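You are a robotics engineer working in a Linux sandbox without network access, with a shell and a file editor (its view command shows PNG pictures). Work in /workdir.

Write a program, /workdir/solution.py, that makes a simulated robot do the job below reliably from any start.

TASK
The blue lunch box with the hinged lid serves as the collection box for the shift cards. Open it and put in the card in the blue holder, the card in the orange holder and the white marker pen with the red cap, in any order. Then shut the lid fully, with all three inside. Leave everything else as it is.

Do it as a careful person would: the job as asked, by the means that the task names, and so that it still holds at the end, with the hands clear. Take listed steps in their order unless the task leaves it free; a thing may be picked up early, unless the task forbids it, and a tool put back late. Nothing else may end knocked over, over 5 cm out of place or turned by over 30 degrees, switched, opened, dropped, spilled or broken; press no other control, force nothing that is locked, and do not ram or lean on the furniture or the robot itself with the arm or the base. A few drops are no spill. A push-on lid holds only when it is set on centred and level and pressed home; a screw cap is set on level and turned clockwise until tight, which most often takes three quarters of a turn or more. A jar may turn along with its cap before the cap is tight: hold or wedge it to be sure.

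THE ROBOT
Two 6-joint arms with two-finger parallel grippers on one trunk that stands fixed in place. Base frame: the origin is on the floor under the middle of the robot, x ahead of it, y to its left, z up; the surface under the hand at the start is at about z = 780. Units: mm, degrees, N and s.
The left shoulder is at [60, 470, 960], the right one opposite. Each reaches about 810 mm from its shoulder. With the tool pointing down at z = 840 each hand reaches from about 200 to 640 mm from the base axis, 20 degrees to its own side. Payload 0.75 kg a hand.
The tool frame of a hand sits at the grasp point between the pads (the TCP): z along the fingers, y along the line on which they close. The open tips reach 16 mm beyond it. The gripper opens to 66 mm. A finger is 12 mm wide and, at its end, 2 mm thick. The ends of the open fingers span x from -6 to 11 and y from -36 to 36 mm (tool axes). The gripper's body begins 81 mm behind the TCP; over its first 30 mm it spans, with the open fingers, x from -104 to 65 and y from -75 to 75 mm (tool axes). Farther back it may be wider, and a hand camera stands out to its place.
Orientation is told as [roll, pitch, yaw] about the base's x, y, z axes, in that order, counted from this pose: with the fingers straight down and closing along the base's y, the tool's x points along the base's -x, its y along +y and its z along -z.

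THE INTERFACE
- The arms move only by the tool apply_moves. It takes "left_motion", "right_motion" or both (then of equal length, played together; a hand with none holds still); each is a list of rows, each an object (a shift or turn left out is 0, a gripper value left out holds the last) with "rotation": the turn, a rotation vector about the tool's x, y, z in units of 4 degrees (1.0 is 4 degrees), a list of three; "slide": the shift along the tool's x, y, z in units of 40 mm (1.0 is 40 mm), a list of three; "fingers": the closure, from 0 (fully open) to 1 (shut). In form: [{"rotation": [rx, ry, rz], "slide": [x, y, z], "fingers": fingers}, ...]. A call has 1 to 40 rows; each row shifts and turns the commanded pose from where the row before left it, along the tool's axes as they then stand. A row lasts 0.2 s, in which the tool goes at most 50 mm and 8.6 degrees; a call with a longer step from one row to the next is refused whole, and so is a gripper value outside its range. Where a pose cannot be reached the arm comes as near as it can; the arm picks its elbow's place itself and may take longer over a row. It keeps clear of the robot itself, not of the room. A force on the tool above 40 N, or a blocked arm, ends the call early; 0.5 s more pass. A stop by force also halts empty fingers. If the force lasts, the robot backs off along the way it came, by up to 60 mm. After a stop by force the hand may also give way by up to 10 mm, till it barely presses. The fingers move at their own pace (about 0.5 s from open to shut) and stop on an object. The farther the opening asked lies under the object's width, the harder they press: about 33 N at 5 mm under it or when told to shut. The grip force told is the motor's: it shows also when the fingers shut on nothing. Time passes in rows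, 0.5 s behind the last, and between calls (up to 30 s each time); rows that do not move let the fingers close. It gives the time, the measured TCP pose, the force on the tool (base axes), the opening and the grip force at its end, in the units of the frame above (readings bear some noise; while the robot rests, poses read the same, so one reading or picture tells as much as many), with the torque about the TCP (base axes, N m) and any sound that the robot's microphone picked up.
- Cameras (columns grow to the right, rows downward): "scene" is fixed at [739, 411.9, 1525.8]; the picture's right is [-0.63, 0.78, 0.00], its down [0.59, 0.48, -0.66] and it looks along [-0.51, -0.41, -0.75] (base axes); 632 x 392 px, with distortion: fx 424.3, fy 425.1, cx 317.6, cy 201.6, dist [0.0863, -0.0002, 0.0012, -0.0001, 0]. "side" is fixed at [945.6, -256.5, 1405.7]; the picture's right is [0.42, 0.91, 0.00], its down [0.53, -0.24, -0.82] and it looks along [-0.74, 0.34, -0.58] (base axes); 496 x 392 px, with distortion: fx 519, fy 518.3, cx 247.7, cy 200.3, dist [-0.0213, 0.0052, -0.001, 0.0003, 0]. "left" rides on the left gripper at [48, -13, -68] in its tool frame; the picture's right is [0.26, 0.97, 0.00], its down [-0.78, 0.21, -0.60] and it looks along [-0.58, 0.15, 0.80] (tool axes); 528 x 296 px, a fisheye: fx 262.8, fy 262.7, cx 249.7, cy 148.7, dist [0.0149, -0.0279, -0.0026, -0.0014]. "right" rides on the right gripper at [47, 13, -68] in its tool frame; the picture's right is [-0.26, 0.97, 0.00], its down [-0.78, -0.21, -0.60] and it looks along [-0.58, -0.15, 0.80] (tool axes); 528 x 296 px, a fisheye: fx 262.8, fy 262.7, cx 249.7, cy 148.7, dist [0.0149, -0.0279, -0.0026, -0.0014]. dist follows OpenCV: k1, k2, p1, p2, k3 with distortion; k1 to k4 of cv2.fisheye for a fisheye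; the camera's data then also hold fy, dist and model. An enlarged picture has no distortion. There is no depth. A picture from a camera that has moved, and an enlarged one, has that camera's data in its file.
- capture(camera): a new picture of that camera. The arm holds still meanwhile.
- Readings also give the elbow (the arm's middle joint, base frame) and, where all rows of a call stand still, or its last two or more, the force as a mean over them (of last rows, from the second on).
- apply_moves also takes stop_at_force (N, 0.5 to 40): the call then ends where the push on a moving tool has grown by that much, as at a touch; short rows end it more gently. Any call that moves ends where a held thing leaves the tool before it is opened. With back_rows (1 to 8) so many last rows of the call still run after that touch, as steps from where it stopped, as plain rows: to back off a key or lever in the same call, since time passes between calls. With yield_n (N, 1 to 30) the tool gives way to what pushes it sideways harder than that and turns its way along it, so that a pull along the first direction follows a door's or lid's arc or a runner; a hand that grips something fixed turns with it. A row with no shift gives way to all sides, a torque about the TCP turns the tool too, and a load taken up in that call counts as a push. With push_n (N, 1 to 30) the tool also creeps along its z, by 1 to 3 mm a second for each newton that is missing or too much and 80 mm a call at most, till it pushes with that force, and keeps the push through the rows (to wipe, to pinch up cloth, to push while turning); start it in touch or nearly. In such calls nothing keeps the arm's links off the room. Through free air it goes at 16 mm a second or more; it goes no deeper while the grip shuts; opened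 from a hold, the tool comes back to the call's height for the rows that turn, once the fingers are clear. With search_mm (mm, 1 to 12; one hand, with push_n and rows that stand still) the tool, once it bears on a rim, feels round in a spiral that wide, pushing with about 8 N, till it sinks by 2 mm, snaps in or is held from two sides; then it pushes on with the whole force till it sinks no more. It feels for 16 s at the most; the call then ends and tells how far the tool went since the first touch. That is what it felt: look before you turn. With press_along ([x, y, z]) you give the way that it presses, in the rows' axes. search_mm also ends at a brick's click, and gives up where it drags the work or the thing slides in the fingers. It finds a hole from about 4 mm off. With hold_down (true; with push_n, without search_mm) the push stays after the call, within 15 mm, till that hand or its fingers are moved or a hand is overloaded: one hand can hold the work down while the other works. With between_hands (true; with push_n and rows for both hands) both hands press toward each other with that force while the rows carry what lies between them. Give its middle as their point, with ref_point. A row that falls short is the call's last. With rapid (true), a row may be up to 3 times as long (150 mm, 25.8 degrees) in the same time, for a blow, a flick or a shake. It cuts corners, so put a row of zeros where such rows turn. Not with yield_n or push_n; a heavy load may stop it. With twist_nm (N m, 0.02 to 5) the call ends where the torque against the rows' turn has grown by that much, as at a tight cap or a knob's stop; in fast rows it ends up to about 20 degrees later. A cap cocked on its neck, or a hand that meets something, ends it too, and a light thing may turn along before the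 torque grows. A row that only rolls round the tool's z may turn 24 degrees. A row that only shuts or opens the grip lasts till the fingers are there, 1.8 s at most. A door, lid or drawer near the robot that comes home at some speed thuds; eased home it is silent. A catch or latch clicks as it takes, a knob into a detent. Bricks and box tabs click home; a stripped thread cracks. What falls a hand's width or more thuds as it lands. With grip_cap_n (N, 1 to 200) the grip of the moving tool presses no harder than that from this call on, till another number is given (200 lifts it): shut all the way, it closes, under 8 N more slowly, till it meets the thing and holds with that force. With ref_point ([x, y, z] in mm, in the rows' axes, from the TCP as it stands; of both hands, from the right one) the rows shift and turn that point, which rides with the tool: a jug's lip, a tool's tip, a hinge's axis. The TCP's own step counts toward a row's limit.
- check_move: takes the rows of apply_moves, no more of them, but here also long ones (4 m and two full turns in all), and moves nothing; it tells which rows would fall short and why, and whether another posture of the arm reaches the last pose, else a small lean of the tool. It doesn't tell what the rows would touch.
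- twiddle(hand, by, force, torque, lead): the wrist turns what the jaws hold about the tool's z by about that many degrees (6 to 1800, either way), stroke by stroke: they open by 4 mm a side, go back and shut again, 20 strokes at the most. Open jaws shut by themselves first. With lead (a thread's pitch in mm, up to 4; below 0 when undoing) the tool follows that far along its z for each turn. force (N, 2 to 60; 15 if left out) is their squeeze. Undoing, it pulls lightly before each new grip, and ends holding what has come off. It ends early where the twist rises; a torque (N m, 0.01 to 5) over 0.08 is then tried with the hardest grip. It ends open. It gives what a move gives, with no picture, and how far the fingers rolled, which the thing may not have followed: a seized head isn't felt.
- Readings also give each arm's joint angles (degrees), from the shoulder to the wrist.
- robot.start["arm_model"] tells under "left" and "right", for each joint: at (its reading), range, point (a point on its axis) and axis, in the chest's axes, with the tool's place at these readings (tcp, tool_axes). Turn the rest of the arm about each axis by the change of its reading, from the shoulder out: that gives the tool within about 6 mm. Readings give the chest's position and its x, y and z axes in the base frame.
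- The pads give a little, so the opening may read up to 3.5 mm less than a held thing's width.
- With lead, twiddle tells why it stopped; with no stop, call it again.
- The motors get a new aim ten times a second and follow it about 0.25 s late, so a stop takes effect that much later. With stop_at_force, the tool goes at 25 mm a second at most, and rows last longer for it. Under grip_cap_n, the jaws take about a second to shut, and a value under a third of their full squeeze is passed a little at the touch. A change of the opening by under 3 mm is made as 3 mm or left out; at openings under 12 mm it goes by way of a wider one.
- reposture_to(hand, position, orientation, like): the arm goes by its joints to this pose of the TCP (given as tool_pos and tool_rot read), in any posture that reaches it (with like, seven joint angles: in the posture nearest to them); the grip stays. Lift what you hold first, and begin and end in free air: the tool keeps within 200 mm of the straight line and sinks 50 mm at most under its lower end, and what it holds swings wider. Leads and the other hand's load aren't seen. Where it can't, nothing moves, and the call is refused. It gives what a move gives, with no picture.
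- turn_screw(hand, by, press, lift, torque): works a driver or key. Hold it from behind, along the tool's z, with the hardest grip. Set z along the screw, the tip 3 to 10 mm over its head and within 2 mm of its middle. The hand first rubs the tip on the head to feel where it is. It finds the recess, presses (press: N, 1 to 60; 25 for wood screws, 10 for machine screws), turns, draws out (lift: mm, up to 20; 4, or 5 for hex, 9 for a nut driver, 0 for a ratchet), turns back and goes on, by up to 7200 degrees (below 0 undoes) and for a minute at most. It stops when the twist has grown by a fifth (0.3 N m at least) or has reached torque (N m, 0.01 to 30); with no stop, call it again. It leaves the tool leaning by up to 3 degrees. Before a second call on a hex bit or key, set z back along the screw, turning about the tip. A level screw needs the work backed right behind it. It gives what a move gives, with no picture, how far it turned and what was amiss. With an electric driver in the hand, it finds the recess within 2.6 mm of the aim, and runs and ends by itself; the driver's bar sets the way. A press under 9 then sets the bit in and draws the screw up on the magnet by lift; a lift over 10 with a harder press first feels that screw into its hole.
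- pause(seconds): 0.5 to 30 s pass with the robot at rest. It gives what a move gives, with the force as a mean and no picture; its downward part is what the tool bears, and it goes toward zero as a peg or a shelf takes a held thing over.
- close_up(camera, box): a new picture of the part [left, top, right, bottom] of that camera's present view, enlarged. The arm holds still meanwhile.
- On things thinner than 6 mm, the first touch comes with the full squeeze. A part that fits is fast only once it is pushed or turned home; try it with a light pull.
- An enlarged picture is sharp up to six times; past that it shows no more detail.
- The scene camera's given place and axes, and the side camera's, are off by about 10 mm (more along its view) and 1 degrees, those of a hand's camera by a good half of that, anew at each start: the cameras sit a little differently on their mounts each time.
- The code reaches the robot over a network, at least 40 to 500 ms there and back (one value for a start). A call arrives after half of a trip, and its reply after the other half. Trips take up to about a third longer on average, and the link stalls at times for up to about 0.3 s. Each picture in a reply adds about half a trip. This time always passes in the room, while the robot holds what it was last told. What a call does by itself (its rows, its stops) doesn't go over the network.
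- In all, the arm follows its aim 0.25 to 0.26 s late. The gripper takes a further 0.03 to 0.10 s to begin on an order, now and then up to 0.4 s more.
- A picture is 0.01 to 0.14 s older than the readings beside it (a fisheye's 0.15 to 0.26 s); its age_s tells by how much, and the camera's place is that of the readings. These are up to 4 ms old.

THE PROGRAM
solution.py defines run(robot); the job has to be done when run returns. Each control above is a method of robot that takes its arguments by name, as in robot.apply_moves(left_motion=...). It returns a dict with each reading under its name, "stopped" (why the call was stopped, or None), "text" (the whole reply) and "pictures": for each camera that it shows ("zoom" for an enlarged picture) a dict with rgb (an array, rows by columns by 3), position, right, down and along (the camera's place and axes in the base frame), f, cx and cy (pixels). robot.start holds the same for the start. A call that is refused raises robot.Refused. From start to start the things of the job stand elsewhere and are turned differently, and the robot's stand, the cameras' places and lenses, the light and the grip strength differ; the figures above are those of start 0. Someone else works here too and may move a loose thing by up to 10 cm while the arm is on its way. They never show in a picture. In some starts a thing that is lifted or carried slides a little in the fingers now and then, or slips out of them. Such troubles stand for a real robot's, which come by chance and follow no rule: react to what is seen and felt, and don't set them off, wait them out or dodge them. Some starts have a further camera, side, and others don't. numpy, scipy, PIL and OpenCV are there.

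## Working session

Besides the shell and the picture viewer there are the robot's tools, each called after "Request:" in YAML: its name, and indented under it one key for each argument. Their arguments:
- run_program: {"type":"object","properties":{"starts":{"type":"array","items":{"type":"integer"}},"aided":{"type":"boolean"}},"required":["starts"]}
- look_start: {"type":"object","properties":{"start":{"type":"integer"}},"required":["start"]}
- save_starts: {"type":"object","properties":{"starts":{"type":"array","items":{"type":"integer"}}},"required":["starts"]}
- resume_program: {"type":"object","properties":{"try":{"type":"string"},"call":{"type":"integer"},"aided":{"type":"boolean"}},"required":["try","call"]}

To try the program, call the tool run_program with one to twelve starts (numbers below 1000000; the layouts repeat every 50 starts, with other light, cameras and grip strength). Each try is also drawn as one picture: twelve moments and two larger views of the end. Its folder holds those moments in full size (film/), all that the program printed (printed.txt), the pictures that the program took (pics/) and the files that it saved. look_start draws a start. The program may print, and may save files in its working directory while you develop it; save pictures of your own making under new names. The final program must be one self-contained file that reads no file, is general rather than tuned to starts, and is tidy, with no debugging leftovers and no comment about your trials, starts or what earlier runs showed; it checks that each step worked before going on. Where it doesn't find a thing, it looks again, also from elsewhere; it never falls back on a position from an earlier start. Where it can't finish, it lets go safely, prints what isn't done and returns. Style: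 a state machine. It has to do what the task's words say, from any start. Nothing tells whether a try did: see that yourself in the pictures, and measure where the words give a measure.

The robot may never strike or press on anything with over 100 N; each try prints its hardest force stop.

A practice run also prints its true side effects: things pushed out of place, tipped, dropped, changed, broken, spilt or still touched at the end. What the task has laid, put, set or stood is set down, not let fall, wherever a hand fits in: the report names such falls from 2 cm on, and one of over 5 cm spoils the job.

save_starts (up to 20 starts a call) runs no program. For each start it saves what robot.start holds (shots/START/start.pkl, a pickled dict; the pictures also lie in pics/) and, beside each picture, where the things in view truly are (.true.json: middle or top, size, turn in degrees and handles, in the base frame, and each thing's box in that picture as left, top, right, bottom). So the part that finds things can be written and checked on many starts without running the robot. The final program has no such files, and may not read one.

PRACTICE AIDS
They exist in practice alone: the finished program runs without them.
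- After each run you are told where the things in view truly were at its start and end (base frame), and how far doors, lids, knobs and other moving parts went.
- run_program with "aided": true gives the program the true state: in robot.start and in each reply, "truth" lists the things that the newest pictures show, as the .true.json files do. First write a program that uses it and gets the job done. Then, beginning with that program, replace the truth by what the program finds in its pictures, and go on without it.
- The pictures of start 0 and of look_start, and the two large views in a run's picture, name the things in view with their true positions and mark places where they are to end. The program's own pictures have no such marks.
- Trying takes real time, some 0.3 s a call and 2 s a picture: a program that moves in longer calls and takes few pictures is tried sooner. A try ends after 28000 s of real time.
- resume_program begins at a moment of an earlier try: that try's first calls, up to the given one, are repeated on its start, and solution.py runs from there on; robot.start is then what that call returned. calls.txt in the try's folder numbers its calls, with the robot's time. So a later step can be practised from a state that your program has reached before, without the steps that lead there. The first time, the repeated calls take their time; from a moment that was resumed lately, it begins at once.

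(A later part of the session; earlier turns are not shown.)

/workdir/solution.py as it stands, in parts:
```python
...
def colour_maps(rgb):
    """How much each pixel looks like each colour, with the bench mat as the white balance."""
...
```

Request:
run_program:
  starts: [244,249,245,230,234,236,239,227,214,216]
  aided: false

```text
start 244: the program ran to its end; ended at 676 s after 237 calls; force stops 0; side effects: none; picture: runs/045_start244/film.png
truly, at the start (base frame, mm): second lunch box lid middle [533.0, -24.0, 847.0], turned to -0.0 degrees (shut 0.0, open 105.0); shift card holder middle [394.0, 139.0, 783.0], turned 108.0 degrees; shift card holder middle [477.0, -209.0, 783.0], turned 36.0 degrees; marker pen middle [365.0, -28.0, 789.0], turned -123.0 degrees; steel hob knob middle [349.0, -342.0, 792.0], turned 176.0 degrees; steel hob knob middle [401.0, -341.0, 792.0], turned -180.0 degrees; height gauge plunger middle [650.0, -260.0, 1004.0], slid to -0.0 (shut 0.0, open 60.0); height gauge set key middle [650.0, -231.0, 977.0], slid to -0.0 (shut 0.0, open 5.0); steel hob knob middle [448.0, -342.0, 792.0], turned -177.0 degrees; lunch box middle [530.0, -24.0, 801.0], turned 97.0 degrees; 20 mm gauge block middle [515.0, -300.0, 790.0], turned -176.0 degrees
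truly, at the end (base frame, mm): second lunch box lid middle [542.0, -13.0, 847.0], turned to -0.0 degrees (shut 0.0, open 105.0); shift card holder middle [533.0, 17.0, 787.0], turned 10.0 degrees; lunch box top [540.0, -14.0, 784.0], turned 99.0 degrees; shift card holder middle [533.0, -57.0, 787.0], turned 8.0 degrees; marker pen middle [540.0, -29.0, 799.0], turned -113.0 degrees; steel hob knob middle [349.0, -342.0, 792.0], turned 176.0 degrees; steel hob knob middle [401.0, -341.0, 792.0], turned -180.0 degrees; steel hob knob middle [448.0, -342.0, 792.0], turned -177.0 degrees
truly, parts that move: second lunch box lid turns from 0 (shut) to 105 (open) degrees: -0 at the start, -0 to 105 on the way, -0 at the end; height gauge plunger slides from 0 (shut) to 60 (open) mm: -0 at the start, -0 to -0 on the way, -0 at the end; height gauge set key slides from 0 (shut) to 5 (open) mm: -0 at the start, -0 to -0 on the way, -0 at the end; main bench right drawer slides from 0 (shut) to 320 (open) mm: 0 at the start, 0 to 0 on the way, 0 at the end
Setback in pick: the left arm stopped: stopped in row 6 (left hand): the held thing left the tool; the commanded pose is now the measured one
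Done: both cards and the pen are in the shut box.

start 249: the program ran to its end; ended at 707 s after 274 calls; force stops 0; side effects: none; picture: runs/045_start249/film.png
truly, at the start (base frame, mm): second lunch box lid middle [540.0, -70.0, 847.0], turned to -0.0 degrees (shut 0.0, open 105.0); shift card holder middle [440.0, 123.0, 783.0], turned 13.0 degrees; shift card holder middle [373.0, -144.0, 783.0], turned 78.0 degrees; marker pen middle [307.0, 73.0, 789.0], turned -61.0 degrees; height gauge plunger middle [600.0, -260.0, 1004.0], slid to -0.0 (shut 0.0, open 60.0); height gauge set key middle [600.0, -231.0, 977.0], slid to -0.0 (shut 0.0, open 5.0); steel hob knob middle [299.0, -342.0, 792.0], turned 176.0 degrees; steel hob knob middle [351.0, -341.0, 792.0], turned -180.0 degrees; lunch box middle [537.0, -71.0, 801.0], turned 101.0 degrees; steel hob knob middle [398.0, -342.0, 792.0], turned -177.0 degrees; 20 mm gauge block middle [465.0, -300.0, 790.0], turned -176.0 degrees
truly, at the end (base frame, mm): second lunch box lid middle [548.0, -61.0, 847.0], turned to -0.0 degrees (shut 0.0, open 105.0); shift card holder middle [549.0, -81.0, 787.0], turned -151.0 degrees; lunch box top [545.0, -62.0, 784.0], turned 103.0 degrees; shift card holder middle [563.0, -105.0, 793.0], turned 104.0 degrees; marker pen middle [554.0, -82.0, 804.0], turned -105.0 degrees; steel hob knob middle [299.0, -342.0, 792.0], turned 176.0 degrees; steel hob knob middle [351.0, -341.0, 792.0], turned -180.0 degrees; steel hob knob middle [398.0, -342.0, 792.0], turned -177.0 degrees; 20 mm gauge block middle [465.0, -300.0, 790.0], turned -176.0 degrees; height gauge plunger middle [600.0, -260.0, 1004.0], slid to -0.0 (shut 0.0, open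 60.0); height gauge set key middle [600.0, -231.0, 977.0], slid to -0.0 (shut 0.0, open 5.0)
truly, parts that move: second lunch box lid turns from 0 (shut) to 105 (open) degrees: -0 at the start, -0 to 105 on the way, -0 at the end; height gauge plunger slides from 0 (shut) to 60 (open) mm: -0 at the start, -0 to -0 on the way, -0 at the end; height gauge set key slides from 0 (shut) to 5 (open) mm: -0 at the start, -0 to -0 on the way, -0 at the end; main bench right drawer slides from 0 (shut) to 320 (open) mm: 0 at the start, 0 to 0 on the way, 0 at the end
Done: both cards and the pen are in the shut box.

start 245: the program ran to its end; ended at 582 s after 214 calls; force stops 0; side effects: shift card holder was let fall 4 cm into its place; picture: runs/045_start245/film.png
truly, at the start (base frame, mm): second lunch box lid middle [537.0, 26.0, 847.0], turned to -0.0 degrees (shut 0.0, open 105.0); shift card holder middle [419.0, 254.0, 783.0], turned 45.0 degrees; shift card holder middle [412.0, -161.0, 783.0], turned 102.0 degrees; marker pen middle [342.0, 110.0, 789.0], turned 91.0 degrees; height gauge set key middle [600.0, -181.0, 977.0], slid to -0.0 (shut 0.0, open 5.0); steel hob knob middle [299.0, -292.0, 792.0], turned 176.0 degrees; height gauge plunger middle [600.0, -210.0, 1004.0], slid to -0.0 (shut 0.0, open 60.0); steel hob knob middle [351.0, -291.0, 792.0], turned -180.0 degrees; steel hob knob middle [398.0, -292.0, 792.0], turned -177.0 degrees; 20 mm gauge block middle [465.0, -250.0, 790.0], turned -176.0 degrees; lunch box middle [534.0, 25.0, 801.0], turned 101.0 degrees
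truly, at the end (base frame, mm): second lunch box lid middle [543.0, 16.0, 847.0], turned to -0.0 degrees (shut 0.0, open 105.0); lunch box top [540.0, 16.0, 784.0], turned 103.0 degrees; shift card holder middle [550.0, -7.0, 791.0], turned -166.0 degrees; marker pen middle [540.0, 35.0, 803.0], turned 74.0 degrees; steel hob knob middle [299.0, -292.0, 792.0], turned 176.0 degrees; steel hob knob middle [351.0, -291.0, 792.0], turned -180.0 degrees; steel hob knob middle [398.0, -292.0, 792.0], turned -177.0 degrees; 20 mm gauge block middle [465.0, -250.0, 790.0], turned -176.0 degrees; cotton rag middle [438.0, -452.0, 781.0], its own corners [[571.0, -363.0, 781.0], [315.0, -359.0, 782.0], [307.0, -531.0, 781.0], [564.0, -536.0, 781.0]], 100% lying open; height gauge plunger middle [600.0, -210.0, 1004.0], slid to -0.0 (shut 0.0, open 60.0); height gauge set key middle [600.0, -181.0, 977.0], slid to -0.0 (shut 0.0, open 5.0)
truly, parts that move: second lunch box lid turns from 0 (shut) to 105 (open) degrees: -0 at the start, -0 to 105 on the way, -0 at the end; height gauge set key slides from 0 (shut) to 5 (open) mm: -0 at the start, -0 to -0 on the way, -0 at the end; height gauge plunger slides from 0 (shut) to 60 (open) mm: -0 at the start, -0 to -0 on the way, -0 at the end; main bench right drawer slides from 0 (shut) to 320 (open) mm: 0 at the start, 0 to 0 on the way, 0 at the end
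Setback in stow: the right arm stopped: stopped in row 23 (right hand): the held thing left the tool; the commanded pose is now the measured one
Done: both cards and the pen are in the shut box.

start 230: the program ran to its end; ended at 563 s after 206 calls; force stops 0; side effects: none; picture: runs/045_start230/film.png
truly, at the start (base frame, mm): second lunch box lid middle [560.0, -40.0, 847.0], turned to -0.0 degrees (shut 0.0, open 105.0); shift card holder middle [592.0, 154.0, 783.0], turned 109.0 degrees; shift card holder middle [377.0, -276.0, 783.0], turned 173.0 degrees; marker pen middle [413.0, 86.0, 789.0], turned 14.0 degrees; height gauge set key middle [600.0, -231.0, 977.0], slid to -0.0 (shut 0.0, open 5.0); height gauge plunger middle [600.0, -260.0, 1004.0], slid to -0.0 (shut 0.0, open 60.0); steel hob knob middle [299.0, -342.0, 792.0], turned 176.0 degrees; steel hob knob middle [351.0, -341.0, 792.0], turned -180.0 degrees; steel hob knob middle [398.0, -342.0, 792.0], turned -177.0 degrees; 20 mm gauge block middle [465.0, -300.0, 790.0], turned -176.0 degrees; lunch box middle [563.0, -40.0, 801.0], turned -90.0 degrees
truly, at the end (base frame, mm): second lunch box lid middle [571.0, -28.0, 847.0], turned to -0.0 degrees (shut 0.0, open 105.0); shift card holder middle [574.0, -8.0, 787.0], turned 113.0 degrees; lunch box top [573.0, -28.0, 784.0], turned -85.0 degrees; marker pen middle [566.0, -2.0, 802.0], turned 65.0 degrees; steel hob knob middle [299.0, -342.0, 792.0], turned 176.0 degrees; steel hob knob middle [351.0, -341.0, 792.0], turned -180.0 degrees; steel hob knob middle [398.0, -342.0, 792.0], turned -177.0 degrees; 20 mm gauge block middle [465.0, -300.0, 790.0], turned -176.0 degrees; height gauge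 plunger middle [600.0, -260.0, 1004.0], slid to -0.0 (shut 0.0, open 60.0); height gauge set key middle [600.0, -231.0, 977.0], slid to -0.0 (shut 0.0, open 5.0)
truly, parts that move: second lunch box lid turns from 0 (shut) to 105 (open) degrees: -0 at the start, -0 to 105 on the way, -0 at the end; height gauge set key slides from 0 (shut) to 5 (open) mm: -0 at the start, -0 to -0 on the way, -0 at the end; height gauge plunger slides from 0 (shut) to 60 (open) mm: -0 at the start, -0 to -0 on the way, -0 at the end; main bench right drawer slides from 0 (shut) to 320 (open) mm: 0 at the start, 0 to 0 on the way, 0 at the end
Setback in pick: the orange card is not in the fingers
Done: both cards and the pen are in the shut box.

start 234: the program ran to its end; ended at 801 s after 270 calls; force stops 0; side effects: none; picture: runs/045_start234/film.png
truly, at the start (base frame, mm): second lunch box lid middle [528.0, 146.0, 847.0], turned to -0.0 degrees (shut 0.0, open 105.0); shift card holder middle [645.0, 242.0, 783.0], turned -79.0 degrees; shift card holder middle [333.0, -152.0, 783.0], turned -120.0 degrees; marker pen middle [318.0, 93.0, 789.0], turned -127.0 degrees; lunch box middle [525.0, 146.0, 801.0], turned 92.0 degrees; height gauge set key middle [600.0, -181.0, 977.0], slid to -0.0 (shut 0.0, open 5.0); height gauge plunger middle [600.0, -210.0, 1004.0], slid to -0.0 (shut 0.0, open 60.0); steel hob knob middle [299.0, -292.0, 792.0], turned 176.0 degrees; steel hob knob middle [351.0, -291.0, 792.0], turned -180.0 degrees; steel hob knob middle [398.0, -292.0, 792.0], turned -177.0 degrees; 20 mm gauge block middle [465.0, -250.0, 790.0], turned -176.0 degrees; main bench right drawer middle [520.0, 164.0, 666.0], slid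 to 0.0 (shut 0.0, open 320.0)
truly, at the end (base frame, mm): second lunch box lid middle [539.0, 140.0, 847.0], turned to -0.0 degrees (shut 0.0, open 105.0); shift card holder middle [528.0, 160.0, 787.0], turned -104.0 degrees; lunch box top [537.0, 140.0, 784.0], turned 90.0 degrees; marker pen middle [540.0, 119.0, 804.0], turned -44.0 degrees; steel hob knob middle [299.0, -292.0, 792.0], turned 176.0 degrees; steel hob knob middle [351.0, -291.0, 792.0], turned -180.0 degrees; steel hob knob middle [398.0, -292.0, 792.0], turned -177.0 degrees; 20 mm gauge block middle [465.0, -250.0, 790.0], turned -176.0 degrees; cotton rag middle [437.0, -452.0, 781.0], its own corners [[571.0, -364.0, 781.0], [314.0, -359.0, 782.0], [307.0, -531.0, 781.0], [563.0, -536.0, 781.0]], 100% lying open; height gauge plunger middle [600.0, -210.0, 1004.0], slid to -0.0 (shut 0.0, open 60.0)
truly, parts that move: second lunch box lid turns from 0 (shut) to 105 (open) degrees: -0 at the start, -0 to 105 on the way, -0 at the end; height gauge set key slides from 0 (shut) to 5 (open) mm: -0 at the start, -0 to -0 on the way, -0 at the end; height gauge plunger slides from 0 (shut) to 60 (open) mm: -0 at the start, -0 to -0 on the way, -0 at the end; main bench right drawer slides from 0 (shut) to 320 (open) mm: 0 at the start, 0 to 0 on the way, 0 at the end
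Setback in stow: the left arm stopped: stopped in row 7 (left hand): the held thing left the tool; the commanded pose is now the measured one
Done: both cards and the pen are in the shut box.

start 236: the program ran to its end; ended at 796 s after 284 calls; force stops 0; side effects: none; picture: runs/045_start236/film.png
truly, at the start (base frame, mm): second lunch box lid middle [527.0, 187.0, 847.0], turned to -0.0 degrees (shut 0.0, open 105.0); shift card holder middle [636.0, 428.0, 783.0], turned -173.0 degrees; shift card holder middle [326.0, 100.0, 783.0], turned -78.0 degrees; marker pen middle [333.0, 340.0, 789.0], turned -54.0 degrees; cotton rag middle [438.0, -252.0, 781.0], its own corners [[571.0, -163.0, 781.0], [315.0, -159.0, 782.0], [307.0, -331.0, 781.0], [564.0, -336.0, 781.0]], 100% lying open
truly, at the end (base frame, mm): second lunch box lid middle [535.0, 181.0, 847.0], turned to -0.0 degrees (shut 0.0, open 105.0); shift card holder middle [536.0, 205.0, 793.0], turned -178.0 degrees; marker pen middle [549.0, 176.0, 804.0], turned -88.0 degrees; steel hob knob middle [299.0, -92.0, 792.0], turned 176.0 degrees; steel hob knob middle [351.0, -91.0, 792.0], turned -180.0 degrees; cotton rag middle [438.0, -252.0, 781.0], its own corners [[571.0, -163.0, 781.0], [315.0, -159.0, 782.0], [307.0, -331.0, 781.0], [564.0, -336.0, 781.0]], 100% lying open; steel hob knob middle [398.0, -92.0, 792.0], turned -177.0 degrees; 20 mm gauge block middle [465.0, -50.0, 790.0], turned -176.0 degrees
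truly, parts that move: second lunch box lid turns from 0 (shut) to 105 (open) degrees: -0 at the start, -0 to 105 on the way, -0 at the end; height gauge set key slides from 0 (shut) to 5 (open) mm: -0 at the start, -0 to -0 on the way, -0 at the end; height gauge plunger slides from 0 (shut) to 60 (open) mm: -0 at the start, -0 to -0 on the way, -0 at the end; main bench right drawer slides from 0 (shut) to 320 (open) mm: 0 at the start, 0 to 0 on the way, 0 at the end
Done: both cards and the pen are in the shut box.

start 239: the program ran to its end; ended at 596 s after 210 calls; force stops 0; side effects: none; picture: runs/045_start239/film.png
truly, at the start (base frame, mm): second lunch box lid middle [547.0, 70.0, 847.0], turned to -0.0 degrees (shut 0.0, open 105.0); shift card holder middle [453.0, 222.0, 783.0], turned 1.0 degrees; shift card holder middle [323.0, -216.0, 783.0], turned -1.0 degrees; marker pen middle [298.0, 59.0, 789.0], turned -38.0 degrees; steel hob knob middle [299.0, -292.0, 792.0], turned 176.0 degrees; steel hob knob middle [351.0, -291.0, 792.0], turned -180.0 degrees; height gauge set key middle [600.0, -181.0, 977.0], slid to -0.0 (shut 0.0, open 5.0); height gauge plunger middle [600.0, -210.0, 1004.0], slid to -0.0 (shut 0.0, open 60.0); steel hob knob middle [398.0, -292.0, 792.0], turned -177.0 degrees; 20 mm gauge block middle [465.0, -250.0, 790.0], turned -176.0 degrees; lunch box middle [547.0, 73.0, 801.0], turned -4.0 degrees
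truly, at the end (base frame, mm): second lunch box lid middle [557.0, 61.0, 847.0], turned to -0.0 degrees (shut 0.0, open 105.0); shift card holder middle [539.0, 71.0, 787.0], turned 83.0 degrees; steel hob knob middle [299.0, -292.0, 792.0], turned 176.0 degrees; steel hob knob middle [351.0, -291.0, 792.0], turned -180.0 degrees; steel hob knob middle [398.0, -292.0, 792.0], turned -177.0 degrees; 20 mm gauge block middle [465.0, -250.0, 790.0], turned -176.0 degrees; cotton rag middle [437.0, -452.0, 781.0], its own corners [[571.0, -364.0, 781.0], [314.0, -359.0, 782.0], [307.0, -531.0, 781.0], [563.0, -536.0, 781.0]], 100% lying open; height gauge plunger middle [600.0, -210.0, 1004.0], slid to -0.0 (shut 0.0, open 60.0); height gauge set key middle [600.0, -181.0, 977.0], slid to -0.0 (shut 0.0, open 5.0)
truly, parts that move: second lunch box lid turns from 0 (shut) to 105 (open) degrees: -0 at the start, -0 to 105 on the way, -0 at the end; height gauge set key slides from 0 (shut) to 5 (open) mm: -0 at the start, -0 to -0 on the way, -0 at the end; height gauge plunger slides from 0 (shut) to 60 (open) mm: -0 at the start, -0 to -0 on the way, -0 at the end; main bench right drawer slides from 0 (shut) to 320 (open) mm: 0 at the start, 0 to 0 on the way, 0 at the end
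Done: both cards and the pen are in the shut box.

start 227: the program ran to its end; ended at 591 s after 211 calls; force stops 0; side effects: none; picture: runs/045_start227/film.png
truly, at the start (base frame, mm): second lunch box lid middle [621.0, 33.0, 847.0], turned to -0.0 degrees (shut 0.0, open 105.0); shift card holder middle [392.0, 156.0, 783.0], turned 143.0 degrees; shift card holder middle [414.0, -236.0, 783.0], turned -175.0 degrees; marker pen middle [294.0, -160.0, 789.0], turned 92.0 degrees; steel hob knob middle [349.0, -342.0, 792.0], turned 176.0 degrees; steel hob knob middle [401.0, -341.0, 792.0], turned -180.0 degrees; steel hob knob middle [448.0, -342.0, 792.0], turned -177.0 degrees; height gauge set key middle [650.0, -231.0, 977.0], slid to -0.0 (shut 0.0, open 5.0); height gauge plunger middle [650.0, -260.0, 1004.0], slid to -0.0 (shut 0.0, open 60.0); 20 mm gauge block middle [515.0, -300.0, 790.0], turned -176.0 degrees
truly, at the end (base frame, mm): second lunch box lid middle [637.0, 28.0, 847.0], turned to -0.0 degrees (shut 0.0, open 105.0); steel hob knob middle [349.0, -342.0, 792.0], turned 176.0 degrees; steel hob knob middle [401.0, -341.0, 792.0], turned -180.0 degrees; steel hob knob middle [448.0, -342.0, 792.0], turned -177.0 degrees; 20 mm gauge block middle [515.0, -300.0, 790.0], turned -176.0 degrees
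truly, parts that move: second lunch box lid turns from 0 (shut) to 105 (open) degrees: -0 at the start, -0 to 105 on the way, -0 at the end; height gauge set key slides from 0 (shut) to 5 (open) mm: -0 at the start, -0 to -0 on the way, -0 at the end; height gauge plunger slides from 0 (shut) to 60 (open) mm: -0 at the start, -0 to -0 on the way, -0 at the end; main bench right drawer slides from 0 (shut) to 320 (open) mm: 0 at the start, 0 to 0 on the way, 0 at the end
Done: both cards and the pen are in the shut box.

start 214: the program ran to its end; ended at 519 s after 200 calls; force stops 0; side effects: none; picture: runs/045_start214/film.png
truly, at the start (base frame, mm): second lunch box lid middle [474.0, 16.0, 847.0], turned to -0.0 degrees (shut 0.0, open 105.0); shift card holder middle [650.0, 153.0, 783.0], turned -63.0 degrees; shift card holder middle [460.0, -174.0, 783.0], turned 76.0 degrees; marker pen middle [320.0, -121.0, 789.0], turned -6.0 degrees; steel hob knob middle [299.0, -342.0, 792.0], turned 176.0 degrees; lunch box middle [477.0, 16.0, 801.0], turned -87.0 degrees; steel hob knob middle [351.0, -341.0, 792.0], turned -180.0 degrees; height gauge set key middle [600.0, -231.0, 977.0], slid to -0.0 (shut 0.0, open 5.0); height gauge plunger middle [600.0, -260.0, 1004.0], slid to -0.0 (shut 0.0, open 60.0); steel hob knob middle [398.0, -342.0, 792.0], turned -177.0 degrees; 20 mm gauge block middle [465.0, -300.0, 790.0], turned -176.0 degrees
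truly, at the end (base frame, mm): second lunch box lid middle [482.0, 16.0, 847.0], turned to -0.0 degrees (shut 0.0, open 105.0); shift card holder middle [476.0, 32.0, 787.0], turned 92.0 degrees; lunch box top [485.0, 16.0, 784.0], turned -87.0 degrees; shift card holder middle [481.0, -32.0, 790.0], turned -177.0 degrees; marker pen middle [456.0, 2.0, 802.0], turned -69.0 degrees; steel hob knob middle [299.0, -342.0, 792.0], turned 176.0 degrees; steel hob knob middle [351.0, -341.0, 792.0], turned -180.0 degrees; steel hob knob middle [398.0, -342.0, 792.0], turned -177.0 degrees; 20 mm gauge block middle [465.0, -300.0, 790.0], turned -176.0 degrees; height gauge plunger middle [600.0, -260.0, 1004.0], slid to -0.0 (shut 0.0, open 60.0); height gauge set key middle [600.0, -231.0, 977.0], slid to -0.0 (shut 0.0, open 5.0)
truly, parts that move: second lunch box lid turns from 0 (shut) to 105 (open) degrees: -0 at the start, -0 to 105 on the way, -0 at the end; height gauge set key slides from 0 (shut) to 5 (open) mm: -0 at the start, -0 to -0 on the way, -0 at the end; height gauge plunger slides from 0 (shut) to 60 (open) mm: -0 at the start, -0 to -0 on the way, -0 at the end; main bench right drawer slides from 0 (shut) to 320 (open) mm: 0 at the start, 0 to 0 on the way, 0 at the end
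Setback in stow: the left arm stopped: stopped in row 39 (left hand): the held thing left the tool; the commanded pose is now the measured one
Setback in pick: the blue card is not in the fingers
Done: both cards and the pen are in the shut box.

start 216: the program ran to its end; ended at 703 s after 245 calls; force stops 0; side effects: none; picture: runs/045_start216/film.png
truly, at the start (base frame, mm): second lunch box lid middle [525.0, -26.0, 847.0], turned to -0.0 degrees (shut 0.0, open 105.0); shift card holder middle [667.0, 203.0, 783.0], turned -175.0 degrees; shift card holder middle [340.0, -194.0, 783.0], turned -137.0 degrees; marker pen middle [276.0, 110.0, 789.0], turned 106.0 degrees; steel hob knob middle [299.0, -292.0, 792.0], turned 176.0 degrees; steel hob knob middle [351.0, -291.0, 792.0], turned -180.0 degrees; height gauge plunger middle [600.0, -210.0, 1004.0], slid to -0.0 (shut 0.0, open 60.0); height gauge set key middle [600.0, -181.0, 977.0], slid to -0.0 (shut 0.0, open 5.0); steel hob knob middle [398.0, -292.0, 792.0], turned -177.0 degrees; 20 mm gauge block middle [465.0, -250.0, 790.0], turned -176.0 degrees; lunch box middle [522.0, -26.0, 801.0], turned 92.0 degrees
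truly, at the end (base frame, mm): second lunch box lid middle [536.0, -18.0, 847.0], turned to -0.0 degrees (shut 0.0, open 105.0); shift card holder middle [520.0, 6.0, 787.0], turned 79.0 degrees; shift card holder middle [531.0, -48.0, 792.0], turned -170.0 degrees; marker pen middle [584.0, -16.0, 794.0], turned 97.0 degrees; steel hob knob middle [299.0, -292.0, 792.0], turned 176.0 degrees; steel hob knob middle [351.0, -291.0, 792.0], turned -180.0 degrees; steel hob knob middle [398.0, -292.0, 792.0], turned -177.0 degrees; 20 mm gauge block middle [465.0, -250.0, 790.0], turned -176.0 degrees; height gauge plunger middle [600.0, -210.0, 1004.0], slid to -0.0 (shut 0.0, open 60.0); cotton rag middle [438.0, -452.0, 781.0], its own corners [[571.0, -363.0, 781.0], [315.0, -359.0, 782.0], [307.0, -531.0, 781.0], [564.0, -536.0, 781.0]], 100% lying open
truly, parts that move: second lunch box lid turns from 0 (shut) to 105 (open) degrees: -0 at the start, -0 to 105 on the way, -0 at the end; height gauge plunger slides from 0 (shut) to 60 (open) mm: -0 at the start, -0 to -0 on the way, -0 at the end; height gauge set key slides from 0 (shut) to 5 (open) mm: -0 at the start, -0 to -0 on the way, -0 at the end
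Setback in pick: the orange card is not where it was
Done: both cards and the pen are in the shut box.
```

```bash
cd /workdir && cat > dev/lastopen.py <<'E'
import sys,glob,cv2,numpy as np
sys.dont_write_bytecode=True
sys.path.insert(0,'/workdir')
import solution as S
out=[]
for run in sys.argv[2:]:
    fs=sorted(glob.glob(f'runs/{run}/pics/*_left.png')+glob.glob(f'runs/{run}/pics/*_right.png'))[::-1]
    got=[]
    for f in fs:
        im=cv2.imread(f); m=S.colour_maps(im[...,::-1]); b=np.uint8(m['blue']>0.6)
        n,lab,st,_=cv2.connectedComponentsWithStats(b)
        if n<2: continue
        k=1+st[1:,4].argmax(); hull=np.zeros_like(b); cv2.fillConvexPoly(hull,cv2.convexHull(np.argwhere(lab==k)[:,::-1].astype(np.int32)),1)
        hull=cv2.erode(hull,np.ones((15,15)))
        if ((m['white']>0.7)&(hull>0)).sum()>500 and ((m['red']>0.6)&(hull>0)).sum()>60:
            cv2.putText(im,run[4:]+' '+f.split('/')[-1],(4,16),0,0.55,(0,255,255),2); got.append(im)
            if len(got)==2: break
    out+= got[::-1]+[np.zeros((296,528,3),np.uint8)]*(2-len(got))
while len(out)%4: out.append(np.zeros((296,528,3),np.uint8))
M=np.vstack([np.hstack(out[i:i+4]) for i in range(0,len(out),4)])
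cv2.imwrite(sys.argv[1],cv2.resize(M,None,fx=0.8,fy=0.8,interpolation=cv2.INTER_AREA))
E
python3 dev/lastopen.py tmp/chk.png 045_start245 045_start230 045_start234 045_start236 045_start239 045_start227
```

```text
(no output)
```

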